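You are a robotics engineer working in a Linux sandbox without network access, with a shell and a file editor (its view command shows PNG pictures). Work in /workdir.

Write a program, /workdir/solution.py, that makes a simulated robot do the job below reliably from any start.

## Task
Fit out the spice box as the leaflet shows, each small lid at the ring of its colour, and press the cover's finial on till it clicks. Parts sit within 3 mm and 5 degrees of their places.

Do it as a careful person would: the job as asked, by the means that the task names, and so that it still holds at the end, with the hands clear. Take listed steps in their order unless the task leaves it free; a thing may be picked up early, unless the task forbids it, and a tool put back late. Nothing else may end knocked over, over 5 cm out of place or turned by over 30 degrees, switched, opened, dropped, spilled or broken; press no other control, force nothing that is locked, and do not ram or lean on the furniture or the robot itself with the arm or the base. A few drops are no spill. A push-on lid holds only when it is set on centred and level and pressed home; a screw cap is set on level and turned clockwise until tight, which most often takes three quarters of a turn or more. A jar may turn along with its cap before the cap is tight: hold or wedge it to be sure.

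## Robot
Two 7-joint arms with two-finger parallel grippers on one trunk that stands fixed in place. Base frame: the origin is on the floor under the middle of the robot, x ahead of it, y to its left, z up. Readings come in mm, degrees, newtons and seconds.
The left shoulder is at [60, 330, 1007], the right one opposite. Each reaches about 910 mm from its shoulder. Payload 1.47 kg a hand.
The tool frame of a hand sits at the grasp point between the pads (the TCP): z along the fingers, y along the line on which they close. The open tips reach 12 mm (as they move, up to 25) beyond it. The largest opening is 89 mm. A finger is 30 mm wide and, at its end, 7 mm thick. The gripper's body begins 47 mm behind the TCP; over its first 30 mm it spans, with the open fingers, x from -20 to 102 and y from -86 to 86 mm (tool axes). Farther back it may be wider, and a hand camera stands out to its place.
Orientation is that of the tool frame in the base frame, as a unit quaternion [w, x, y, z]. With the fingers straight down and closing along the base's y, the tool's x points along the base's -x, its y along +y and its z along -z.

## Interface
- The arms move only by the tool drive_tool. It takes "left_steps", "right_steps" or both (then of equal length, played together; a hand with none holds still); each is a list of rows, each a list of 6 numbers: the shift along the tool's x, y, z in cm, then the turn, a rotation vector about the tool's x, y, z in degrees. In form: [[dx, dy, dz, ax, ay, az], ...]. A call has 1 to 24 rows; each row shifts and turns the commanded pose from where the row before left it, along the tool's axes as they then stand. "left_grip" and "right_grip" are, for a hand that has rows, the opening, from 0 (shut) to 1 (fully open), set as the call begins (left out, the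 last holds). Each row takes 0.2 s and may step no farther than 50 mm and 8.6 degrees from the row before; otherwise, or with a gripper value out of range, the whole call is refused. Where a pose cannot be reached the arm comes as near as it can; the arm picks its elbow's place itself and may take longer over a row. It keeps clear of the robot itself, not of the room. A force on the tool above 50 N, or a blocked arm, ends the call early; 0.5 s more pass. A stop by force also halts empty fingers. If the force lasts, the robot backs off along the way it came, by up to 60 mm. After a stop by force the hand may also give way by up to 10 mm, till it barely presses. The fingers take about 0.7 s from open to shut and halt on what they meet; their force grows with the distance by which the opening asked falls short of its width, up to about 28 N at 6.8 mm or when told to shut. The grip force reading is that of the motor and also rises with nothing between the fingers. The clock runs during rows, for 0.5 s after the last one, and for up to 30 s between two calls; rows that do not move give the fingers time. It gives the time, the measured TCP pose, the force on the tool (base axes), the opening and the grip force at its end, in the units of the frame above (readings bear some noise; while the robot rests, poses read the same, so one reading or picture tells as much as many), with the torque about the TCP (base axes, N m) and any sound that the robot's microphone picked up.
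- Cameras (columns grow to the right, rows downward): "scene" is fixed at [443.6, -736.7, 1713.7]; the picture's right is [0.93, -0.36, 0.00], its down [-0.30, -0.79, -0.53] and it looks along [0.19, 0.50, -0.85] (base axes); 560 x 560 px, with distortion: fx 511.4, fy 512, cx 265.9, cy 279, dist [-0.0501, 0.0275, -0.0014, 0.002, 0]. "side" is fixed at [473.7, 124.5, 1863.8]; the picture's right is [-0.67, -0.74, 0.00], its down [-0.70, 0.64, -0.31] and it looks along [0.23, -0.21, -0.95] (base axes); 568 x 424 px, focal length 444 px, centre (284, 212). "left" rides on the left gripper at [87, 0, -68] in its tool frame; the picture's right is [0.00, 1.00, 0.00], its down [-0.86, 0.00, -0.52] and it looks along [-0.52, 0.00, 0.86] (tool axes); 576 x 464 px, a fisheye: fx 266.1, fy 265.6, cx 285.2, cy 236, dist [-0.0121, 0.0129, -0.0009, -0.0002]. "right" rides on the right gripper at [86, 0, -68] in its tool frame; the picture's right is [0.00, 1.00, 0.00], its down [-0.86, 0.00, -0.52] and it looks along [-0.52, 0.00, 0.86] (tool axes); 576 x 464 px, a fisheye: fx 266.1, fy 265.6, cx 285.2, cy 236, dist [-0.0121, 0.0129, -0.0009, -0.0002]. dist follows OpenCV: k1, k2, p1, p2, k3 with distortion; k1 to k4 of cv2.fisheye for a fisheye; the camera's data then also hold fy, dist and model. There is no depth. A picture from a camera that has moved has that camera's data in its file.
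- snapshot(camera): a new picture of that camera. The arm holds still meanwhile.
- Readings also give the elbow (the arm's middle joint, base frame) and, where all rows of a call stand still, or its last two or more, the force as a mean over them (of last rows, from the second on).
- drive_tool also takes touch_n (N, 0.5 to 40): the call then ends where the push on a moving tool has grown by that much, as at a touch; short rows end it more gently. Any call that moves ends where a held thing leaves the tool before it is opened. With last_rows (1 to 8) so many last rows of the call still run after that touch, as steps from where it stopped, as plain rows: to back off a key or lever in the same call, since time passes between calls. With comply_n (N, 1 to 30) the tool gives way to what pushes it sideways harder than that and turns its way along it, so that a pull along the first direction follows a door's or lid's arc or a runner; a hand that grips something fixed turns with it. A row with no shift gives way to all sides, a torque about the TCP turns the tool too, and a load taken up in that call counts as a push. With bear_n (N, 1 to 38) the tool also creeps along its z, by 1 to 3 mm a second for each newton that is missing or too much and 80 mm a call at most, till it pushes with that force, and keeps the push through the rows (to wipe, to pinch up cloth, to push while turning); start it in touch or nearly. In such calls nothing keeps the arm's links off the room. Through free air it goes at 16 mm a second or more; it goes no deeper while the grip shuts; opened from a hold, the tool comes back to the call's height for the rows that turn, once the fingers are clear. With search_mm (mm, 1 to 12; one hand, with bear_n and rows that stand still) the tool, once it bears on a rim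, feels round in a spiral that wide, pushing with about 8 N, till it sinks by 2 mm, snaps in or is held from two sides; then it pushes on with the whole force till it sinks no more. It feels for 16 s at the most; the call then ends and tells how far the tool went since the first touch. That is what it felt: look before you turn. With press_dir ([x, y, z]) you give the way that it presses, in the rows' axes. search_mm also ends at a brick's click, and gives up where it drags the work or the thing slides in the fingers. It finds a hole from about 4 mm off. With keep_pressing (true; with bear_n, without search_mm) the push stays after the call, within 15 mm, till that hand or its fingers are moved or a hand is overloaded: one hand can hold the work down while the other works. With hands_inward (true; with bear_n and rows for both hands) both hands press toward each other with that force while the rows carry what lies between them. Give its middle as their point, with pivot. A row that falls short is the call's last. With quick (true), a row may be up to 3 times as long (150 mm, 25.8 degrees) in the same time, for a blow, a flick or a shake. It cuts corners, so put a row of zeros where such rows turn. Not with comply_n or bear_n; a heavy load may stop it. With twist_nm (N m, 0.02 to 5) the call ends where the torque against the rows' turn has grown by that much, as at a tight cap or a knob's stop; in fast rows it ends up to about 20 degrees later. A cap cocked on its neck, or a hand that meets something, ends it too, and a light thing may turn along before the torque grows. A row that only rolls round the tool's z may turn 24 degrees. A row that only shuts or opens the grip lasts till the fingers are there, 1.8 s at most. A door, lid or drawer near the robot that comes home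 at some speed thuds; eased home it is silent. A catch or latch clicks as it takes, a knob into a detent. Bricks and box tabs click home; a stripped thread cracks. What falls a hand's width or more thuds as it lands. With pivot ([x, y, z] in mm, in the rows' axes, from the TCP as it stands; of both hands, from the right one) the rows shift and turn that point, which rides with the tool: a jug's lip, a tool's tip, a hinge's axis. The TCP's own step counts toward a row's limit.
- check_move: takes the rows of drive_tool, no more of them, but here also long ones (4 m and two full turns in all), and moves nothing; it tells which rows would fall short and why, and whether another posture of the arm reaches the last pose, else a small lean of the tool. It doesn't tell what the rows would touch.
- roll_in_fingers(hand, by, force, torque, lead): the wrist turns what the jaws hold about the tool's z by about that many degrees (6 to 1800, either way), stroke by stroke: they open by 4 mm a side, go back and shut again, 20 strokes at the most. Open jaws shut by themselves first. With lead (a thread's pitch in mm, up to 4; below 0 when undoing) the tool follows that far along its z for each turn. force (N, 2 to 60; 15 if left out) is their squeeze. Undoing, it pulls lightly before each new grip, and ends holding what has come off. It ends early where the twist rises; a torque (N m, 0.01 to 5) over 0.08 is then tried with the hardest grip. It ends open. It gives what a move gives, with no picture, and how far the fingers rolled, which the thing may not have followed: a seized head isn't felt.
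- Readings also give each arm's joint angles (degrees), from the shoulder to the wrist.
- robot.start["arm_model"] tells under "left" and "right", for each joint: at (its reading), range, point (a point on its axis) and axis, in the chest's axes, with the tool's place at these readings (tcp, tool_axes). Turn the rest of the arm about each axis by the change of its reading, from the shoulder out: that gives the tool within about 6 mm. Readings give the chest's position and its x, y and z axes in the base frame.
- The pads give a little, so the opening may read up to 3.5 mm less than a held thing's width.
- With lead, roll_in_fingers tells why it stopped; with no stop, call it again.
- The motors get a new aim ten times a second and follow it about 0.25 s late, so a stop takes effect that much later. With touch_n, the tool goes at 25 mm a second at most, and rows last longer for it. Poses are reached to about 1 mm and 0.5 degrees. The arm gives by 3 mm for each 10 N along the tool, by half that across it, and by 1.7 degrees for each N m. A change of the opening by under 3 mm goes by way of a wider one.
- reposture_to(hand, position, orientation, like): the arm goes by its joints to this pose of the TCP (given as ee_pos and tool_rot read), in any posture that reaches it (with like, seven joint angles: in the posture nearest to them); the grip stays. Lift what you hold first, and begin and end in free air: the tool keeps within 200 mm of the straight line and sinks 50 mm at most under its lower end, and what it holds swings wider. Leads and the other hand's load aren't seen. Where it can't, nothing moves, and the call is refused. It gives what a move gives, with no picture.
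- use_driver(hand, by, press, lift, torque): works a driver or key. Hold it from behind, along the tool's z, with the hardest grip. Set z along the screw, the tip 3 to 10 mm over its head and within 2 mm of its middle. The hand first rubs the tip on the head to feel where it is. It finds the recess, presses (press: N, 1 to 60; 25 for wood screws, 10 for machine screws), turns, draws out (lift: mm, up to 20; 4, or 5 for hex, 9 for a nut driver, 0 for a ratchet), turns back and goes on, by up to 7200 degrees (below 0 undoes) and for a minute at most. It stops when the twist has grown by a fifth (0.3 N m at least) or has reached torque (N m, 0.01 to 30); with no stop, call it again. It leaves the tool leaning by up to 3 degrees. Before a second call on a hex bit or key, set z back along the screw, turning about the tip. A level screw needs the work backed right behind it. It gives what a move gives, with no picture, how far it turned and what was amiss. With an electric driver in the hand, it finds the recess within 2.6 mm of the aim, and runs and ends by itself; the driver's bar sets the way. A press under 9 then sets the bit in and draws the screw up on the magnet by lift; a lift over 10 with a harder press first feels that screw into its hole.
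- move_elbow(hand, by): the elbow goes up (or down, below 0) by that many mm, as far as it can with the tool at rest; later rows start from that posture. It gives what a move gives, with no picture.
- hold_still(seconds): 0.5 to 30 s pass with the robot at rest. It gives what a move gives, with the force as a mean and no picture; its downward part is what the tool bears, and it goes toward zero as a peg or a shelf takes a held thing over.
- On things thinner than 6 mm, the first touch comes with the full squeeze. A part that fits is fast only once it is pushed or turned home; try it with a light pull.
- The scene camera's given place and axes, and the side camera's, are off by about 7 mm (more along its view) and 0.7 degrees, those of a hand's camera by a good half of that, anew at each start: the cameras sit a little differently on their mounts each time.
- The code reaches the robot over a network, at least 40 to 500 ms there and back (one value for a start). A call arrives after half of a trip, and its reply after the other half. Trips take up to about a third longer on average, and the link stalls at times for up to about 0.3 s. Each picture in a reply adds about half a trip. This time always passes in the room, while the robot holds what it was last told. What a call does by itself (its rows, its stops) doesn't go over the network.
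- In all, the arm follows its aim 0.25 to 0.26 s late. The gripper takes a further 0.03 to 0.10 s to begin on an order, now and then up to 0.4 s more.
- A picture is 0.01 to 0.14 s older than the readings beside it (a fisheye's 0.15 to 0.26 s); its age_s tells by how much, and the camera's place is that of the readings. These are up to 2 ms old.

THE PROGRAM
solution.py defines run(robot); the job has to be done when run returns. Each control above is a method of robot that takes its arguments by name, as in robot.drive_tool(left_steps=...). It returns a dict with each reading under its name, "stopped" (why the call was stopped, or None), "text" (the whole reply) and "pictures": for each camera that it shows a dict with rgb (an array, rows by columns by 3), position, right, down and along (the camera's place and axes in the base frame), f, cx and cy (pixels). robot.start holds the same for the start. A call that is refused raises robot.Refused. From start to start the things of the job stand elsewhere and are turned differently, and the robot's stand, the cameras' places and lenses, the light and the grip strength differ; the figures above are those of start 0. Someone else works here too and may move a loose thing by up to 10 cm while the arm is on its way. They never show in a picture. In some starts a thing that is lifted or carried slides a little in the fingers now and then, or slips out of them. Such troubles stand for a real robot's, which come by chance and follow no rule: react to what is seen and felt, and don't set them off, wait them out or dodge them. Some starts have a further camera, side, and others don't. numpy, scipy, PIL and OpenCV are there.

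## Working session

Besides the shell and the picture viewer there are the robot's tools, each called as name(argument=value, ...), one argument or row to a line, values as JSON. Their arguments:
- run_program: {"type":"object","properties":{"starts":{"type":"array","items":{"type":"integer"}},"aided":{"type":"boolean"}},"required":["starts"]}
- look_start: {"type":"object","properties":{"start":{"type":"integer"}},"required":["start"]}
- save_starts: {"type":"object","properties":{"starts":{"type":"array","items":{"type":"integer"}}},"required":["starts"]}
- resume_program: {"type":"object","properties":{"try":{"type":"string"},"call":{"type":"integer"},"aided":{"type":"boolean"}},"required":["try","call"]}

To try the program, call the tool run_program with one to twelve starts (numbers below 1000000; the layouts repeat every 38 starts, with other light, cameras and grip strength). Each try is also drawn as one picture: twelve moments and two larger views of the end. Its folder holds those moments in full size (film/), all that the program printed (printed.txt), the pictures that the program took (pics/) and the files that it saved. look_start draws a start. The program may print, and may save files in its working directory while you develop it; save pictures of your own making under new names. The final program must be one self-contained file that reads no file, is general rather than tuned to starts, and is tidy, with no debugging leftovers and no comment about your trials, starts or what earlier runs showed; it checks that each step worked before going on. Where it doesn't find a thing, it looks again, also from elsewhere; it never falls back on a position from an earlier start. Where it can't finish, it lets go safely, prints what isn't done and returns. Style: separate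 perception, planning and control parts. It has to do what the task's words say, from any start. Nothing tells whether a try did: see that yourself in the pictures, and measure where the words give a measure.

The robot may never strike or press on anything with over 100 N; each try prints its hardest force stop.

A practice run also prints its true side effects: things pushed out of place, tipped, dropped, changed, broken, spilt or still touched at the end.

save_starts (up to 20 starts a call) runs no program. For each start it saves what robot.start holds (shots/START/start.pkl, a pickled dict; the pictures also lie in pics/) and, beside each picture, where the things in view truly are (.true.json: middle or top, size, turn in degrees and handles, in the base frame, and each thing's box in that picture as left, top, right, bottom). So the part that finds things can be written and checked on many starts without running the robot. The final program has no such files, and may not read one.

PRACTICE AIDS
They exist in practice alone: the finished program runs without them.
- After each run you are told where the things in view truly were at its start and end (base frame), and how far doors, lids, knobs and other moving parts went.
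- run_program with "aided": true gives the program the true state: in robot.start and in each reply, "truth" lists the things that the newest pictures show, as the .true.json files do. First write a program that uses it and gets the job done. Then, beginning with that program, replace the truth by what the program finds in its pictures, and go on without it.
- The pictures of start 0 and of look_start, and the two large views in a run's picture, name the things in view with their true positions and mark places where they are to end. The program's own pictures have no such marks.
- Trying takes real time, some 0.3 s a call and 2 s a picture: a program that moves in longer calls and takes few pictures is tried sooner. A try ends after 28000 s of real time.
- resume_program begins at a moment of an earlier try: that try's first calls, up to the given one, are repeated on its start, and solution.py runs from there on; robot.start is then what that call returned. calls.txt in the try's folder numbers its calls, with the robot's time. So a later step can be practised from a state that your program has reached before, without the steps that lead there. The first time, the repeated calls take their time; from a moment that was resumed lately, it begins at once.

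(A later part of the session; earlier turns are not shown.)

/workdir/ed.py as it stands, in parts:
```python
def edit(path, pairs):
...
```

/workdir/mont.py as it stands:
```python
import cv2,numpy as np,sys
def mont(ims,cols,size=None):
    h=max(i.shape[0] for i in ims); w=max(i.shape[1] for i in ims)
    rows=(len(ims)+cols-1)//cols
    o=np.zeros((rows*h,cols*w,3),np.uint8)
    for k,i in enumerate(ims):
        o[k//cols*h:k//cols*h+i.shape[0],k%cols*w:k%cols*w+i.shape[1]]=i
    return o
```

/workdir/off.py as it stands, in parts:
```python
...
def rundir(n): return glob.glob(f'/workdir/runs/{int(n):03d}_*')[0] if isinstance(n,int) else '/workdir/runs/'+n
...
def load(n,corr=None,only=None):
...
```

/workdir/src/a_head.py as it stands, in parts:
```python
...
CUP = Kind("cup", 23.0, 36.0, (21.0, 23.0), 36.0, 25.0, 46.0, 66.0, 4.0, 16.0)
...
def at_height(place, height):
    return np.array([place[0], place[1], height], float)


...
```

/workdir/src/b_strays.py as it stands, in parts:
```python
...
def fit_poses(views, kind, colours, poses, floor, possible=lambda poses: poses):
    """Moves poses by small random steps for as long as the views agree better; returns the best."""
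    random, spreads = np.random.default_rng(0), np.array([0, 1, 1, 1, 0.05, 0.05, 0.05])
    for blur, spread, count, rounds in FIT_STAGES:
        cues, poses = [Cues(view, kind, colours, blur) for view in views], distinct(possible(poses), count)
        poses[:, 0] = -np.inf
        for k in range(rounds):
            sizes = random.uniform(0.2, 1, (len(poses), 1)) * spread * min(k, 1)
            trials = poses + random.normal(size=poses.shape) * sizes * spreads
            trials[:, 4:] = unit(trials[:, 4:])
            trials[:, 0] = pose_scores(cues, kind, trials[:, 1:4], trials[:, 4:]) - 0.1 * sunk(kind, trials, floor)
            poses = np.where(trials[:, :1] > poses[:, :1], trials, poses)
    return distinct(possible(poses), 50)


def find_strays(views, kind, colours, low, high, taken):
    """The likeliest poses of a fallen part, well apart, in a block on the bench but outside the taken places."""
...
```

```bash
cd /workdir && cat src/c_planning.py; cat dev/wrap.py; cat dev/drop.py; cat build.py; cat ev.sh tr.sh lg.sh
```

```text
# ======================================================================================
# Planning
# ======================================================================================

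WRIST_BLOCKS = (((20, 102), (-45, 45), (-100, -47)), ((-50, 50), (-50, 50), (-HAND_LENGTH, -77)))
PAD_SPOTS = ((0, 12), (0, 5), (-10, 5), (10, 5))       # across a finger and back from its tip, the surest first
SETTING_TILTS = (-30, 58)                              # the leans of the hand that keep it off the bench

# A pinch on a fallen part: what it costs, the tool's pose and the part's width.
Pinch = namedtuple("Pinch", "cost pose width")


def hand_axes(azimuth, tilt):
    """Fingers down and leaning toward the azimuth, closing level, with the camera on top."""
    ahead, angle = heading(azimuth), np.radians(tilt)
    x, z = np.cos(angle) * ahead + np.sin(angle) * UP, np.sin(angle) * ahead - np.cos(angle) * UP
    return np.column_stack([x, np.cross(z, x), z])


def pinch_pose(corner, azimuth, tilt, width):
    """The pose at which the lower corners of the fingers flank a point."""
    axes = hand_axes(azimuth, tilt)
    return Pose(corner - axes @ (-FINGER_HALF_WIDTH, 0.0, tip_reach(width)), axes)


def spare_reach(shoulder, pose):
    """How much farther the arm could stretch at this pose."""
    wrist = pose.place - HAND_LENGTH * pose.axes[:, 2] - shoulder
    along = wrist @ pose.axes[:, 2]
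    return ARM_LENGTH - np.hypot(along, np.linalg.norm(wrist - along * pose.axes[:, 2]) - WRIST_OFFSET)


def viewing_pose(shoulder, camera, eye, swing=0.0, tilt=35.0):
    """The pose that brings the camera to the eye point, or as near as the arm reaches with ease."""
    outward = azimuth_of(eye - shoulder)
    axes = hand_axes(outward + swing, tilt)
    poses = (Pose(eye - axes @ camera - back * heading(outward), axes) for back in range(0, 600, 5))
    return next(pose for pose in poses if spare_reach(shoulder, pose) > 20)


@functools.cache
def hand_points(opening):
    """Points all over the hand, in the tool frame."""
    return np.vstack([np.stack(np.meshgrid(*(np.linspace(*span, 5) for span in block)), -1).reshape(-1, 3)
                      for block in hand_blocks(opening) + WRIST_BLOCKS])


def hand_at(pose, opening):
    return hand_points(opening) @ pose.axes.T + pose.place


def clearance(pose, opening, obstacles):
    """The least gap between the hand and the obstacles."""
    return gaps(hand_at(pose, opening), obstacles).min()


def pose_cost(shoulder, pose, opening, obstacles):
    """What speaks against a pose: a stretched arm, and little room for the hand."""
    reach = spare_reach(shoulder, pose)
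    if reach < 3:
        return np.inf
    gap = clearance(pose, opening, obstacles)
    return max(0, 30 - reach) / 2 + max(0, 6 - gap) + 20 * max(0, 1.5 - gap)


def best_pinch(shoulder, corner, tilt, width, opening, obstacles):
    """The pinch that best keeps clear of the obstacles and of a stretched arm."""
    outward = azimuth_of(corner - shoulder)
    poses = {swing: pinch_pose(corner, outward + swing, tilt, width) for swing in range(-60, 61, 10)}
    return poses[min(poses, key=lambda swing: abs(swing) / 10 + pose_cost(shoulder, poses[swing], opening, obstacles))]


def best_tilt(shoulder, kind, corners):
    """The lean of the hand, the same at all these pinch points, that leaves the arm some reach; or None."""
    for tilt, least in ((38, 25), (42, 20), (46, 15), (50, 6)):
        poses = (pinch_pose(corner, azimuth_of(corner - shoulder), tilt, kind.width) for corner in corners)
        if all(spare_reach(shoulder, pose) > least for pose in poses):
            return tilt
    return None


def liner_pinch(shoulder, liner, seat):
    """The tool's pose in the liner's frame that serves both where it lies and at its seat, or None.

    The fingers go into two holes with one between them: a narrower pinch wedges itself out."""
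    holes = hole_offsets(0.0)[:7]
    middles = (np.roll(holes, 1, axis=0) + np.roll(holes, -1, axis=0)) / 2
    for tilt, least in ((42, 20), (46, 12), (50, 2)):
        pinches = [pinch_pose(middle - SPAN_DEPTH * UP, azimuth_of(-middle), tilt, SPAN) for middle in 1.04 * middles]
        reaches = [min(spare_reach(shoulder, composed(frame, pinch)) for frame in (liner, seat)) for pinch in pinches]
        if max(reaches) > least:
            return pinches[int(np.argmax(reaches))]
    return None


def strain(shoulder, pose):
    """What a pose costs by being turned away from the hand's usual lean."""
    usual = hand_axes(azimuth_of(pose.place - shoulder), 25)
    return (np.linalg.norm(turn_between(usual, pose.axes)) / 50) ** 2


def withdrawn(pose, way):
    return Pose(pose.place - way * pose.axes[:, 2], pose.axes)


def gap_to_part(kind, points):
    """The least gap between a part and points in its frame."""
    radius, height = np.hypot(points[:, 0], points[:, 1]), points[:, 2]
    return min(np.max([radius - max(r0, r1), height - max(h0, h1), min(h0, h1) - height], axis=0).min()
               for (r0, h0), (r1, h1) in zip(PROFILES[kind], PROFILES[kind][1:]))


def pinches_across(kind):
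    """Pinches across the axis of an upright part, in its frame; the cost is that of setting it down so held."""
    for tilt, (along, width), (rank, (across, depth)) in itertools.product(
            range(-130, 151, 10), WAISTS[kind], enumerate(PAD_SPOTS)):
        axes = hand_axes(0, tilt)
        pose = Pose((kind.height / 2 + along) * UP - axes @ (across, 0, tip_reach(width) - depth), axes)
        points = hand_at(pose, width + 4)
        if gap_to_part(kind, points) > 1.5:
            setting = np.clip(tilt, *SETTING_TILTS)
            slant = hand_axes(0, setting) @ axes.T
            drop = -depth_below(kind, slant[:, 2]) - ((points - kind.height / 2 * UP) @ slant[2]).min()
            yield Pinch(rank + abs(tilt - setting) / 4 + max(0, -setting) / 15 + max(0, drop + 2) / 2, pose, width)


def stray_pinch(shoulder, stray, obstacles, failed):
    """The best pinch on a fallen part that is unlike the poses that have failed."""
    best = Pinch(np.inf, None, 0.0)
    frames = [Pose(stray.pose.place, stray.pose.axes @ turned(spin * UP)) for spin in range(0, 360, 12)]
    for pinch, frame in itertools.product(sorted(pinches_across(stray.kind), key=lambda pinch: pinch.cost), frames):
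        pose = composed(frame, pinch.pose)
        cost = pinch.cost + strain(shoulder, pose) + 8 * sum(
            apart(pose.place, other.place) < 25 and np.linalg.norm(turn_between(pose.axes, other.axes)) < 30
            for other in failed)
        if cost < best.cost and lean_of(pose) > 180 - SETTING_TILTS[1]:
            cost += max(pose_cost(shoulder, withdrawn(pose, way), pinch.width + 16, obstacles) for way in (0, 25, 50))
            best = min(best, Pinch(cost, pose, pinch.width), key=lambda pinch: pinch.cost)
    return best


def setting_pose(shoulder, stray, pinch, spot, obstacles):
    """The tool's pose that sets a pinched part on a spot, as near upright as may be; None without room."""
    held = seen_from(pinch.pose, Pose(stray.middle, stray.pose.axes))
    tilt = np.clip(np.degrees(np.arctan2(held.axes[0, 2], -held.axes[2, 2])), *SETTING_TILTS)
    choices = []
    for azimuth in range(0, 360, 15):
        axes = hand_axes(azimuth, tilt)
        pose = Pose(spot + depth_below(stray.kind, axes @ held.axes[:, 2]) * UP - axes @ held.place, axes)
        choices.append((strain(shoulder, pose) + pose_cost(shoulder, pose, pinch.width + 20, obstacles), pose))
    cost, pose = min(choices, key=lambda choice: choice[0])
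    return pose if cost < 5 else None


def hang(start, goal):
    """How far the hand gets below its TCP as it turns from one pose to another."""
    turn = turn_between(start.axes, goal.axes)
    return -min((hand_points(FULL_OPENING) @ (start.axes @ turned(share * turn))[2]).min() for share in np.linspace(0, 1, 9))


def way_over(start, goal, height):
    """Up, across and down, with the TCP no lower than the height on the way across."""
    ends = [Pose(at_height(end.place, max(end.place[2], height)), end.axes) for end in (start, goal)]
    return ends + [goal]


def rows_along(start, way, pace):
    """The rows of drive_tool for straight legs through the poses, with a short halt at each corner."""
    rows = []
    for goal in way:
        shift, turn = goal.place - start.place, turn_between(start.axes, goal.axes)
        count = int(np.ceil(max(np.linalg.norm(shift) / pace, np.linalg.norm(turn) / 8.0) - 1e-6))
        if count and rows:
            rows.append(np.zeros(6))
        for k in range(count):
            rows.append(np.r_[(start.axes @ turned(turn * k / count)).T @ shift / 10, turn] / count)
        start = goal
    return [row.tolist() for row in rows]


def free_spot(near, radius, obstacles, usable):
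    """The usable place nearest to the given one where a part has room all round, or None."""
    spots = grid_around(near, 300, 15).reshape(-1, 3)
    for spot in sorted(spots, key=lambda spot: apart(spot, near)):
        if all(apart(spot, top) > radius + other + 25 for top, other in obstacles) and usable(spot):
            return spot
    return None


def height_over(start, goal, radius, obstacles):
    """The top of the highest obstacle near the straight way of something that wide."""
    way = np.linspace(start[:2], goal[:2], 60)
    return max((top[2] for top, other in obstacles
                if np.linalg.norm(way - top[:2], axis=1).min() < radius + other + 15), default=-np.inf)


def assign_lids(lids, holes):
    """The lid for each of the holes that one fits, so that the colours agree best."""
    mismatch = np.array([lid.mismatch[holes] for lid in lids]).reshape(len(lids), len(holes))
    return {holes[column]: lids[row] for row, column in zip(*linear_sum_assignment(np.minimum(mismatch, 0.6)))
            if mismatch[row, column] < min(0.55, lids[row].mismatch.min() + 0.15)}


class Scene:
    """What is known of the bench: its height, the box, what is fitted and what stands loose."""

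    def __init__(self):
        self.bench = BENCH_HEIGHT
        self.box = None                                # the middle of its rim
        self.liner = None                              # once it is in the box
        self.fitted = [None] * 8                       # the kind of part on top at each hole
        self.plain = [False] * 8                       # whether that was last seen with nothing on it
        self.covered = False
        self.parts = []

    def level(self, place, height):
        return at_height(place, self.bench + height)

    def loose(self, kind):
        return [part for part in self.parts if part.kind is kind]

    def lacking(self, kind):
        """The holes that still lack a cup, or a lid."""
        return [hole for hole, top in enumerate(self.fitted) if CONTENTS.index(top) < CONTENTS.index(kind)]

    def lids_at_hand(self):
        return assign_lids(self.loose(LID), self.lacking(LID))

    def missing_colours(self):
        return [hole for hole in self.lacking(LID) if hole not in self.lids_at_hand()]

    def is_short_of(self, kind):
        if kind is LID:
            return bool(self.missing_colours())
        return len(self.loose(kind)) < (len(self.lacking(CUP)) if kind is CUP else 1)

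    def covers(self):
        """The underside's middle of the cover, if its place is known."""
        return [self.level(self.box, COVER.seat)] if self.covered else [part.place for part in self.loose(COVER)]

    def obstacles(self, without=None):
        """All that stands on the bench but for one loose part, or what is in one hole; the box is last."""
        things = [Obstacle(part.place + height * UP, radius) for part in self.parts if part is not without
                  for radius, height in (COVER_STEPS if part.kind is COVER else [(part.kind.radius, part.kind.height)])]
        for hole, kind in enumerate(self.fitted):
            if kind and hole != without and not self.covered:
                things.append(Obstacle(self.level(self.liner.hole(hole), CUP.seat + CUP.height + 2 * (kind is LID)), 24.0))
                things += [Obstacle(self.level(self.liner.hole(hole), LID.seat + LID.height), 8.0)] * (kind is LID)
        things += [Obstacle(self.level(self.box, COVER.seat + height), radius) for radius, height in COVER_STEPS] * self.covered
        return things + [Obstacle(self.level(self.box, BOX_HEIGHT), BOX_RADIUS)]

    def top_near(self, place):
        """The height over the bench of the tallest thing round a place."""
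        return height_over(place, place, 200, self.obstacles() + [Obstacle(self.level(place, 30), 0)]) - self.bench

    def taken(self):
        """Where the middle of a fallen part can't be."""
        places = [part.place for part in self.parts if part.kind is not COVER]
        places += [self.liner.hole(hole) for hole in range(8) if self.fitted[hole] and self.plain[hole] and not self.covered]
        return ([Obstacle(self.level(place, 200), 18.0) for place in places]
                + [Obstacle(place + height * UP, radius) for place in self.covers() for radius, height in ((100, 30), (20, 68))])


# ---- development wrapper ----
import pickle as _pickle, traceback as _tb, time as _time
np.set_printoptions(suppress=True, precision=2, linewidth=220)
_LOG = None
def trace(*a):
    print("   #", *[round(x, 2) if isinstance(x, float) else x for x in a], file=_LOG, flush=True)
class _Spy:
    def __init__(s, robot):
        s._r = robot; s.start = robot.start; s.Refused = robot.Refused; s.n = 0; s.shots = []; s.last = robot.start; s.cmd = {}
    def __getattr__(s, name):
        f = getattr(s._r, name)
        def call(**kw):
            s.n += 1
            r = f(**kw)
            if name == "snapshot":
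                c = kw["camera"]
                s.shots.append((s.n, c, {k: v for k, v in r["pictures"][c].items() if k != "rgb"}, s.last[c + "_ee_pos"], s.last[c + "_opening"], (r.get("truth"), s.last[c + "_tool_rot"], s.last[c + "_joint angles"])))
                print(s.n, "snap", c, file=_LOG, flush=True)
            elif name == "hold_still" and kw["seconds"] < 1: s.last = r
            elif name == "check_move":
                print(s.n, "check", r, file=_LOG, flush=True)
            else:
                s.prev = s.last; s.last = r
                h = kw.get("hand") or ("left" if "left_steps" in kw else "right")
                o = {k: (round(v, 2) if isinstance(v, float) else v) for k, v in kw.items() if "steps" not in k and k not in ("hand", "position", "orientation", "like", "press_dir")}
                if name == "reposture_to": s.cmd[h] = Pose(np.array(kw["position"]), Rotation.from_quat(np.roll(kw["orientation"], -1)).as_matrix())
                now = Pose(np.array(r[h + "_ee_pos"]), Rotation.from_quat(np.roll(r[h + "_tool_rot"], -1)).as_matrix())
                if h not in s.cmd or r["stopped"] or "bear_n" in kw or np.linalg.norm(s.cmd[h].place - np.array(s.prev.get(h + "_ee_pos"))) > 6: s.cmd[h] = now
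                else:
                    for row in kw.get(h + "_steps", ()): p, A = s.cmd[h]; s.cmd[h] = Pose(p + A @ row[:3] * 10, A @ turned(row[3:]))
                o = {k.split("_")[-1] if "grip" in k else k: v for k, v in o.items()}
                err = "n" + str((now.place - s.cmd[h].place).round(1)) + str((s.cmd[h].axes @ turn_between(s.cmd[h].axes, now.axes)).round(1))
                extra = {k[:22]: str(v)[:60] for k, v in r.items() if k not in _KNOWN and "allow" not in k and not k.startswith("stopped")}
                print(s.n, r["clock"], h[0], len(kw.get(h + "_steps", ())), o or "", r[h + "_ee_pos"], err, "F", r[h + "_force"], "o", r[h + "_opening"], r[h + "_grip_force"],
                      np.array(r[h + "_joint angles"]).round().astype(int), (r["stopped"] or "").replace("stopped in ", "")[:75], extra or "", file=_LOG, flush=True)
                if "search_mm" in kw or "bear_n" in kw: print("      ", [l for l in r["text"].split("\n") if l.split(":")[0] not in _KNOWN and "allow" not in l], file=_LOG, flush=True)
            return r
        return call
_KNOWN = {"stopped", "text", "clock", "chest position", "chest axes", "truth", "pictures"} | {h + "_" + k for h in ("left", "right") for k in ("ee_pos", "tool_rot", "force", "mean force", "moment", "opening", "grip_force", "joint angles", "elbow")}
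_run = run
def run(robot):
    global _LOG
    _LOG = open("log.txt", "w"); spy = _Spy(robot); t = _time.time()
    try:
        _run(spy)
    except Exception:
        _tb.print_exc(); _tb.print_exc(file=_LOG)
    print("real", round(_time.time() - t), "cpu", round(_time.process_time()), "clock", spy.last["clock"], "calls", spy.n)
    _LOG.close()
    _pickle.dump(({k: v for k, v in spy.start.items() if k != "pictures"}, {c: {k: v for k, v in p.items() if k != "rgb"} for c, p in spy.start["pictures"].items()}, spy.shots), open("shots.pkl", "wb"))

def resumed(robot, fitted=None, covered=False):
    robot.start = dict(robot.start)
    robot.start["pictures"] = {c: robot.snapshot(camera=c)["pictures"][c] for c in ("left", "right")}
    job = Job(robot); sc = job.scene
    for a in (job.left, job.right): a.mount.place, a.mount.axes = map(np.array, MOUNTS[a.side]); a.mount.correction = np.array(CORR[a.side])
    sc.liner = Liner(np.array(LINER0[0]), LINER0[1], 1.0); sc.bench = sc.liner.middle[2] - LINER_TOP; sc.box = sc.level(sc.liner.middle, 30)
    if fitted: sc.fitted = [{"-": None, "c": CUP, "l": LID}[c] for c in fitted]
    sc.covered = covered
    print("   # calibrated left", job.left.mount.correction, file=_LOG); print("   # calibrated right", job.right.mount.correction, sc.liner, file=_LOG)
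    _pickle.dump(MOUNTS, open("mounts.pkl", "wb"))
    return job


# ---- development: drops made on purpose ----
_RATES = {"cup": 0.012, "lid": 0.012, "cover": 0.04, "finial": 0.04, "liner": 0.02}
_plain_drive, _state = Arm._drive, {}
def _dropping_drive(self, rows, **options):
    if "rng" not in _state:
        _state["rng"] = np.random.default_rng(int(abs(sum(self.readings["left_ee_pos"])) * 10) + _SEED); _state["n"] = {}
    if self.load and len(rows) > 2 and "touch_n" not in options:
        name = "liner" if self.load > 52 else "cup" if self.load > 40 else "lid" if self.load < 18 else "finial" if _state["job"].scene.covered else "cover"
        hits = np.nonzero(_state["rng"].random(len(rows)) < _RATES[name] / (1 + 2 * _state["n"].get(name, 0) * (name not in ("cup", "lid"))))[0]
        if len(hits) and hits[0] > 0:
            k = int(hits[0]); _state["n"][name] = _state["n"].get(name, 0) + 1
            stopped = _plain_drive(self, rows[:k], **options)
            if stopped: return stopped
            width, self.load = self.load, None
            _plain_drive(self, rows[k:k + 2], **{f"{self.side}_grip": min((width + 14) / FULL_OPENING, 1)})
            _plain_drive(self, [STILL], **{f"{self.side}_grip": 0.0})
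            trace("DROP", name, self.pose.place, self.opening)
            if self.opening < width - 5: raise Slipped(self.pose.place)
            self.load = width
            return _plain_drive(self, rows[k + 2:] + [STILL], **options)
    return _plain_drive(self, rows, **options)
Arm._drive = _dropping_drive
_plain_init = Job.__init__
def _init(self, robot):
    _plain_init(self, robot); _state["job"] = self
Job.__init__ = _init
_SEED = 0
import sys,glob
s=''.join(open(f).read() for f in sorted(glob.glob('/workdir/src/*.py')))
if 'final' in sys.argv:
    s=''.join(l for l in s.splitlines(True) if not l.rstrip().endswith('#dbg'))
else:
    for f in sys.argv[1:]:
        if f.isdigit() or f[0].isdigit():
            import off,pickle,numpy as np
            st,pics,_=pickle.load(open(off.rundir(int(f) if f.isdigit() else f)+'/shots.pkl','rb'))
            M={h:off.Mount(pics[h],off.Pose(np.array(st[h+'_ee_pos']),off.q2R(st[h+'_tool_rot']))) for h in('left','right')}
            import re
            log=open(off.rundir(int(f) if f.isdigit() else f)+'/log.txt').read()
            m=re.findall(r'calibrated right .*?array\(\[(.*?)\]\), notch=np.float64\((.*?)\)',log)[-1]
            s+='\nCORR='+repr({h:c.tolist() for h,c in off.corrections(f).items()})+'\nLINER0=([%s],%s)'%m
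            s+='\nMOUNTS='+repr({h:(m.place.tolist(),m.axes.tolist()) for h,m in M.items()})+'\n'
        else: s+=open(f).read()
    s+=open('/workdir/dev/wrap.py').read()
compile(s,'solution.py','exec')
open('/workdir/solution.py','w').write(s); print(len(s.splitlines()),'lines')
#!/bin/bash
# ev.sh dir [width]: the events of a run, in short
./tr.sh $1 'TROUBLE|stand up|strays|finial gap|DROP|Traceback|Error' 400 | sed -E 's/(strays [a-z]+ [-0-9.]+ \[[^]]*\] [-0-9]+ [-0-9]+)( [-0-9.]+)?.*/\1 |\2/; s/\.[0-9]*( |\])/\1/3g; s/TROUBLE [a-z_]+/T/; s/a part has slipped out of the fingers/slip/' | cut -c1-${2:-150}
#!/bin/bash
# tr.sh dir pattern
awk '{ if ($1 ~ /^[0-9]+$/) n=$1; else print n, $0 }' runs/$1/log.txt | grep -E "${2:-.}" | sed 's/  */ /g; s/np.float64//g; s/array//g; s/\(\.[0-9][0-9]\)[0-9]*/\1/g; s/Liner(middle=(//; s/Circle(middle=(//; s/[(),]//g; s/ # / /; s/\[ /[/g; s/ \]/]/g' | cut -c1-${3:-200}
#!/bin/bash
# lg.sh dir from to
awk -v a=$2 -v b=$3 '{ if ($1 ~ /^[0-9]+$/) n=$1; if (n>=a && n<=b) print }' runs/$1/log.txt | grep -v ' snap ' | sed 's/  */ /g; s/n\[[^]]*\]\[[^]]*\] //; s/, / /g; s/np.float64//g; s/array//g; s/\(\.[0-9][0-9]\)[0-9]*/\1/g' | cut -c1-${4:-190}
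```

```bash
cd /workdir && cat dev/x10.py; cat dev/x9.py; ls runs | tail -12; ./lg.sh 029_start7 1 200 230 | head -70
```

```text
def bear(arm, forces, ref):
    for force in forces:
        arm._drive([STILL] * 6, bear_n=force, press_dir=(arm.pose.axes.T @ -UP).tolist())
        print(force, arm.readings["right_mean force"], arm.pose.place - ref, arm.heard)
        if "snap" in arm.heard: return True
    return False


def run(robot):
    job = resumed(robot, covered=True); arm = job.right
    boss = np.array([770.12, -150.81, 825.2])
    pose = Pose(np.array([765.76, -151.91, 864.64]), arm.pose.axes)
    arm.load = 26.5
    R = turned(9 * pose.axes[:, 1])
    bad = Pose(boss + 6 * UP + R @ (pose.place - boss - 6 * UP), R @ pose.axes)
    arm.move(raised(bad, 13), pace=5); arm.steady(raised(bad, 13))
    print("gap", arm.lower(raised(bad, -6), 3, 3) - 6)
    if True:
        arm.release(50)
        arm.move(raised(arm.pose, 45))
        job.look_at(arm, boss, 220, 160, 0, 0, 65)
        top = pinch_pose(boss + 28 * UP, azimuth_of(pose.axes[:, 2]), 38, 0)
        job.travel(arm, raised(top, 15), 0.0, 60); arm.steady(raised(top, 8))
        print("top gap", arm.lower(raised(top, -5), 2, 2) - 5)
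        bear(arm, (5, 10, 16), top.place)
        arm.move(raised(arm.pose, 45))
    arm.release(50)
    job.look_at(arm, boss, 220, 160, 0, 0, 65)


def to_finial(job):
    arm, scene = job.right, job.scene
    job.fit_liner()
    job.survey(); job.stocked = COVER
    seat = job.level(scene.box, COVER.seat)
    def cover():
        job.pick(arm, job.find(COVER), seat)
        pose = job.pose_for(arm, seat, [])
        job.carry(arm, raised(pose, 40))
        job.insert(pose, COVER.lead + 4, 4.0, 2.5)
        arm.release(COVER.opening)
        arm.move(raised(arm.pose, 50))
    job.persist(cover)
    scene.covered = True; job.stocked = FINIAL
    scene.box = job.level(job.locate_boss(), BOX_HEIGHT)
    finial, seat = job.find(FINIAL), job.level(scene.box, FINIAL.seat)
    job.pick(arm, finial, seat)
    pose = job.pose_for(arm, seat, [])
    job.carry(arm, backed(raised(pose, 22), 50))
    boss = find_circle(arm.look(), seat, COVER.mark, 8)
    pose = Pose(boss.middle - pose.axes @ job.hold.offset, pose.axes)
    arm.move(raised(pose, 22), raised(pose, 13), pace=CARRYING)
    arm.steady(raised(pose, 13))
    print("boss", boss.middle, "pose", pose.place, "calls", arm.robot.n)
    return pose, boss.middle


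def run(robot):
    job = Job(robot); arm = job.right
    pose, boss = to_finial(job)
    print("gap", arm.lower(raised(pose, -6), 3, 3) - 6)
    arm.heard = ""
    for force in (5, 8, 11, 14, 17, 20, 24, 28, 33):
        arm._drive([STILL] * 6, bear_n=force, press_dir=(arm.pose.axes.T @ -UP).tolist())
        print(force, arm.readings["right_mean force"], arm.pose.place - pose.place, arm.heard)
        if "snap" in arm.heard: break
    arm.release(50)
    job.look_at(arm, boss, 220, 160, 0, 0, 65)
026_start11
026_start12
026_start13
026_start6
026_start7
026_start8
026_start9
027_start13
027_start5
027_start7
028_start7
029_start7
 # calibrated left [ 2.13 2.66 -3.36 0.3 -0.09 -0.62]
 # calibrated right [ 2.33 0.9 -0.6 -0.49 -0.21 -0.34] Liner(middle=([ 769.21 -149.86 760.7 ]) notch=0.99 score=1.0)
3 228.0 r 3 [760.4 -154.2 877.4] F [0.0 0.3 -1.4] o 26.8 28.2 [ 14 36 0 105 2 -8 -2] 
4 228.9 r 2 [760.6 -153.6 877.0] F [1.1 -0.1 -1.1] o 26.8 27.9 [ 13 37 1 105 2 -10 -2] 
5 230.4 r 8 {'touch_n': 3} [760.4 -153.1 870.0] F [-0.7 -0.3 -0.5] o 26.8 28.0 [ 13 38 1 105 2 -10 -2] row 4 (right hand): the force on the tool changed by as much as was asked; 
6 231.6 r 1 {'grip': 0.56} [761.2 -152.6 869.9] F [1.1 -0.3 0.8] o 49.9 0.1 [ 13 38 1 105 2 -10 -2] 
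7 232.7 r 2 [762.0 -152.2 916.4] F [0.7 -0.2 0.7] o 49.9 0.0 [ 14 32 1 105 2 -5 -2] 
8 234.7 r 7 {'grip': 1.0} [638.7 -185.0 851.5] F [0.5 -0.3 0.0] o 88.9 0.1 [ 12 36 2 136 0 -56 -1] 
11 238.1 r 6 {'grip': 0.0} [767.6 -153.2 896.7] F [0.0 0.2 -1.0] o 0.0 19.5 [15 35 0 97 2 10 -2] 
12 239.1 r 2 [767.3 -151.0 889.9] F [0.2 -0.4 -0.2] o 0.0 20.5 [15 36 -1 97 2 9 -2] 
13 240.0 r 2 [767.2 -150.9 889.9] F [-0.1 0.7 0.1] o 0.0 20.2 [15 36 -1 97 2 9 -2] 
14 241.0 r 2 [767.2 -151.8 890.2] F [0.2 -0.8 1.2] o 0.0 20.0 [14 36 0 97 2 9 -3] 
15 243.2 r 8 {'touch_n': 2} [767.0 -151.5 880.6] F [0.4 -0.1 0.9] o 0.0 22.2 [15 37 -1 97 2 8 -2] row 8 (right hand): the force on the tool changed by as much as was asked; 
16 245.0 r 6 {'bear_n': 5} [767.4 -151.5 879.6] F [-1.2 -0.4 4.2] o 0.0 22.6 [15 37 -1 98 2 7 -2] {'heard': 'snap'}
 ['heard: snap']
17 246.1 r 2 [768.6 -151.2 919.9] F [-0.5 -0.1 -0.2] o 0.0 19.8 [15 33 -1 96 2 13 -2] 
18 247.3 r 1 {'grip': 0.56} [768.6 -151.2 919.8] F [-0.5 -1.0 -0.2] o 50.1 0.2 [15 33 -1 96 2 13 -2] 
19 249.5 r 8 {'grip': 1.0} [639.4 -184.2 853.5] F [-1.2 -0.8 -0.4] o 88.9 0.0 [ 12 35 3 136 0 -56 -2] 
```

```bash
cd /workdir && cat ed.py; python3 - <<'E'
import re,glob
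for d in sorted(glob.glob('runs/02[2-6]*')):
    try: L=open(d+'/log.txt').read().split('\n')
    except: continue
    out=[]
    for l in L:
        m=re.match(r'(\d+) [\d.]+ ([lr]) (\d+) .* o ([\d.]+) ([\d.]+) \[([-\d ]+)\]',l)
        if m:
            j=list(map(int,m.group(6).split()))
            if float(m.group(5))>20 and float(m.group(4))>8 and abs(j[4])>65: out.append((m.group(1),m.group(2),int(float(m.group(4))),j[4],j[5]))
    print(d[5:],len(out),' '.join('%s%s/o%d/%d,%d'%o for o in out[:6]))
E
```

```text
def edit(path, pairs):
    s=open(path).read()
    for a,b in pairs:
        if isinstance(a,tuple):
            i=s.index(a[0]); j=s.index(a[1],i) if a[1] else len(s); s=s[:i]+b+s[j:]
        else:
            assert s.count(a)==1,(path,a,s.count(a)); s=s.replace(a,b)
    open(path,'w').write(s)
022_start1 0 
023_start1 0 
024_start28 0 
024_start3 1 129r/o45/-68,-11
024_start4 5 253r/o45/-95,-4 254r/o45/-95,-4 256r/o45/-76,-4 257r/o45/-75,-4 258r/o45/-79,-8
024_start5 0 
025_start1 0 
025_start5 0 
026_start10 3 782r/o46/75,7 1082r/o14/105,-47 1085r/o14/105,-54
026_start11 7 2403r/o26/-111,-41 2406r/o26/-111,-52 2407r/o26/-111,-52 2408r/o26/-112,-52 2409r/o26/-111,-51 2410r/o26/-112,-52
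026_start12 0 
026_start13 0 
026_start6 2 319r/o14/109,-52 322r/o14/104,-54
026_start7 6 1756r/o26/-141,10 1757r/o26/-138,7 1758r/o26/-118,-4 1807l/o26/-66,-51 1808l/o26/-69,-50 1810l/o26/-66,91
026_start8 0 
026_start9 6 428r/o45/-97,2 431r/o45/-93,1 432r/o45/-92,1 433r/o45/-92,1 434r/o45/-93,1 435r/o45/-99,1
```

```bash
cd /workdir && cat t20.py; ./tr.sh 026_start11 'strays|TROUBLE|DROP|stand up|hole [0-9] 4' 210 | awk '$1>=740 && $1<=860' | cut -c1-200 | head -50
```

```text
from off import *
cases=[('026_start7',540,552,(732,-202,771)),('026_start11',675,687,(701,-150,771)),('026_start11',802,814,(727,-204,772)),('026_start10',501,513,(707,-102,771))]
for run,a,b,m in cases:
    allk=[s[0] for s in pickle.load(open(rundir(run)+'/shots.pkl','rb'))[2]]
    ka=[k for k in allk if k<=a][-4:]; kb=[k for k in allk if k<=b][-4:]
    V=load(run,only=ka+kb); m=np.array(m,float)
    print(run,a)
    for ks in (ka,kb,ka+kb):
        t=time.time(); find_strays([V[k] for k in ks],CUP,[],at_height(m-15,740),m+15,[])
745 strays cup 0.85 [617. -73. 758.] 2 117 0.36 [620. -78. 765.] 23 134 0.35 [614. -75. 763.] 93 36 0.33 [618. -75. 763.] 96 101
755 DROP cup [729.7 -226. 845.9] 0.2
755 TROUBLE fit_next a part has slipped out of the fingers [729.7 -226. 845.9] 1428.3
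772 hole 0 4 [0.2 0.95 -0.38]
772 hole 1 4 [0.39 0.99 -0.46]
772 hole 2 4 [0.72 0.15 -0.55]
772 hole 3 4 [0.65 0.37 -0.6]
772 hole 4 4 [0.13 -0.03 -0.91]
772 hole 5 4 [0.6 0.14 -0.88]
772 hole 6 4 [0.31 0.87 0.37]
772 hole 7 4 [0.78 0.03 -0.61]
802 strays cup 0.43 [773. -149. 766.] 150 -151 0.41 [727. -204. 774.] 50 96 0.41 [727. -205. 764.] 160 86 0.41 [700. -156. 772.] 137 29
814 strays cup 0.37 [769. -155. 768.] 154 95 0.37 [769. -152. 767.] 160 -74 0.37 [769. -151. 768.] 152 -173 0.31 [762. -142. 771.] 130 -59
826 strays cup 0.6 [727. -204. 772.] 48 94 0.46 [728. -204. 771.] 130 -87 0.41 [726. -204. 770.] 151 120 0.35 [725. -208. 783.] 119 78
826 stand up cup [727.47 -203.67 772.4] 47.75 93.89 0.6 right cost 4.46 w 46.0 z [0.01 0.04 -1.] x [-0.06 1. 0.04] spot [615. -83.67 740.02] z [0.66 0.38 -0.64] x [0.56 0.32 0.77] left 0.0
854 hole 0 4 [0.26 0.95 -0.37]
854 hole 1 4 [0.38 1. -0.42]
854 hole 2 4 [0.73 0.15 -0.54]
854 hole 3 4 [0.66 0.31 -0.64]
854 hole 4 4 [0.7 0.22 -0.87]
854 hole 5 4 [0.67 0.13 -0.93]
854 hole 6 4 [0.31 0.88 0.44]
854 hole 7 4 [0.78 0.08 -0.61]
```

```bash
cd /workdir && ./tr.sh 026_start7 'strays|TROUBLE|DROP|stand up' 210 | awk '$1>=480 && $1<=640' | cut -c1-200 | head -30
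```

```text
493 DROP cup [727.8 -226.7 844.1] 0.0
493 TROUBLE fit_next a part has slipped out of the fingers [727.8 -226.7 844.1] 826.5
540 strays cup 0.77 [732. -202. 771.] 35 22 0.47 [701. -150. 766.] 112 88 0.44 [701. -151. 766.] 113 117 0.42 [700. -152. 771.] 152 -63
552 strays cup 0.47 [730. -202. 774.] 38 17 0.39 [731. -202. 772.] 141 -163 0.37 [726. -202. 773.] 113 -37 0.36 [726. -204. 766.] 151 -70
564 strays cup 0.43 [700. -150. 767.] 130 -173 0.38 [699. -152. 768.] 129 0 0.37 [697. -149. 771.] 105 -85 0.36 [701. -160. 763.] 97 100
576 strays cup 0.4 [769. -150. 768.] 157 -158 0.38 [769. -150. 768.] 157 -81 0.36 [769. -154. 768.] 155 96 0.34 [758. -147. 768.] 123 -22
588 strays cup 0.65 [730. -202. 770.] 39 19 0.49 [702. -151. 767.] 125 -177 0.44 [785. -216. 767.] 142 104 0.44 [705. -155. 773.] 128 9
600 strays cup 0.73 [732. -202. 771.] 35 20 0.37 [728. -203. 758.] 174 31 0.36 [731. -204. 767.] 120 31 0.36 [721. -211. 766.] 111 -130
600 stand up cup [731.86 -202.36 770.56] 35.29 20.37 0.73 right cost 3.8 w 46.0 z [0.09 -0.02 -1.] x [0.95 0.29 0.08] spot [675. -292.36 739.43] z [0.64 0. -0.77] x [0.77 0. 0.64] left 0.0
```

```bash
cd /workdir && cat off.py | head -60; python3 - <<'E'
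from ed import edit
edit('src/b_strays.py',[("""        poses[:, 0] = -np.inf
""","""        neighbours = np.repeat(poses[:4], 20, axis=0)            # an edge may have been taken for the one beside it
        poses = np.vstack([poses, neighbours + 2 * spreads * random.normal(size=neighbours.shape)])
        poses[:, 0] = -np.inf
""")])
E
cat > t21.py <<'E'
from off import *
cases=[('026_start7',540,(727,-226,0),120),('026_start7',552,(732,-202,771),15),('026_start7',588,(770,-150,0),120),('026_start11',802,(730,-226,0),120),('026_start11',826,(727,-204,774),15),('026_start11',675,(701,-150,0),120),('026_start11',687,(701,-150,771),15)]
for run,a,m,h in cases:
    allk=[s[0] for s in pickle.load(open(rundir(run)+'/shots.pkl','rb'))[2]]
    ka=[k for k in allk if k<=a][-4:]
    V=load(run,only=ka); m=np.array(m,float)
    print(run,a,end=' '); t=time.time()
    find_strays([V[k] for k in ka],CUP,[],at_height(m-h,740),m+15 if h==15 else at_height(m+h,810),[]); print(round(time.time()-t,1))
E
python3 t21.py 2>&1 | sed 's/np.float64//g; s/array//g; s/[(),]//g; s/  */ /g' | cut -c1-200
```

```text
import pickle,time,sys,glob,os,json
exec(''.join(open(f).read() for f in sorted(glob.glob('/workdir/src/*.py'))))
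from mont import mont
np.set_printoptions(suppress=True,precision=2,linewidth=190)
def trace(*a): print('  #',*a)
def q2R(q): return Rotation.from_quat(np.roll(q,-1)).as_matrix()
def save(f,im): cv2.imwrite(f,np.clip(im,0,255).astype(np.uint8)[...,::-1])
def rundir(n): return glob.glob(f'/workdir/runs/{int(n):03d}_*')[0] if isinstance(n,int) else '/workdir/runs/'+n
def corrections(n):
    import re
    out=[]
    for l in open(rundir(n)+'/log.txt'):
        m=re.search(r'calibrated (\w+ )?\[(.*?)\]',l)
        if m: out.append(((m.group(1) or '').strip(),np.array(m.group(2).split(),float)))
    return {(h or ('left','right')[min(i,1)]):c for i,(h,c) in enumerate(out)}
def load(n,corr=None,only=None):
    d=rundir(n); st,pics,shots=pickle.load(open(d+'/shots.pkl','rb'))
    M={h:Mount(pics[h],Pose(np.array(st[h+'_ee_pos']),q2R(st[h+'_tool_rot']))) for h in('left','right')}
    if os.path.exists(d+'/mounts.pkl'):
        for h,(p,a) in pickle.load(open(d+'/mounts.pkl','rb')).items(): M[h].place,M[h].axes=np.array(p),np.array(a)
    for h,c in (corrections(n) if corr is None else corr).items(): M[h].correction=np.array(c,float)
    V={}; files=sorted((f for f in glob.glob(d+'/pics/*.png') if not os.path.basename(f).startswith('000')),key=lambda f:int(os.path.basename(f).split('_')[0]))
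    files=files[len(files)-len(shots):]
    for f,(k,c,p,tcp,o,truth) in zip(files,shots):
        if c in M and (only is None or k in only):
            V[k]=View(dict(p,rgb=cv2.imread(f)[...,::-1]),M[c],np.array(tcp),o); V[k].truth=truth; V[k].cam=c; V[k].opening=o
    return V
def truth(s):
    t={}
    for f in glob.glob(f'/workdir/shots/{s%38}/pics/*.true.json'):
        for x in json.load(open(f))['things']: t[(x['name'],tuple(x['centre']))]=x
    return list(t.values())
def ortho(v,mid,half,step=0.25): return v.sample(grid_around(np.array(mid,float),half,step))[0][::-1,::-1]
def polar(v,mid,r0,r1,step=0.1,n=1080):
    return v.sample(np.array(mid,float)+heading(np.linspace(-180,180,n,endpoint=False))[None]*np.arange(r0,r1,step)[:,None,None])[0]
026_start7 540 # strays cup 0.74 [ 832. -178. 763.] 4 -176 0.56 [ 733. -202. 770.] 36 20 0.47 [ 834. -120. 760.] 8 131 0.45 [ 830. -179. 768.] 131 16
21.5
026_start7 552 # strays cup 0.73 [ 732. -202. 771.] 35 21 0.39 [ 732. -202. 771.] 142 -160 0.38 [ 726. -202. 771.] 164 -160 0.37 [ 726. -202. 773.] 112 -38
6.3
026_start7 588 # strays cup 0.83 [785. -84. 762.] 3 -127 0.79 [ 732. -202. 770.] 35 21 0.78 [ 832. -119. 762.] 3 -174 0.76 [ 832. -179. 762.] 4 160
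20.1
026_start11 802 # strays cup 0.75 [ 833. -120. 762.] 3 -172 0.71 [ 832. -179. 763.] 2 -159 0.5 [ 728. -203. 771.] 47 93 0.5 [ 728. -203. 771.] 131 -86
19.0
026_start11 826 # strays cup 0.61 [ 728. -203. 772.] 47 95 0.37 [ 726. -204. 771.] 148 119 0.34 [ 727. -206. 779.] 112 77 0.33 [ 729. -202. 764.] 96 -8
5.0
026_start11 675 # strays cup 0.77 [785. -85. 762.] 2 176 0.51 [ 701. -149. 772.] 144 -91 0.51 [ 701. -150. 772.] 38 89 0.49 [ 783. -218. 766.] 146 83
17.5
026_start11 687 # strays cup 0.8 [ 701. -150. 772.] 37 90 0.37 [ 700. -155. 766.] 146 -1 0.36 [ 699. -152. 771.] 117 156 0.36 [ 701. -151. 767.] 123 77
5.0
```

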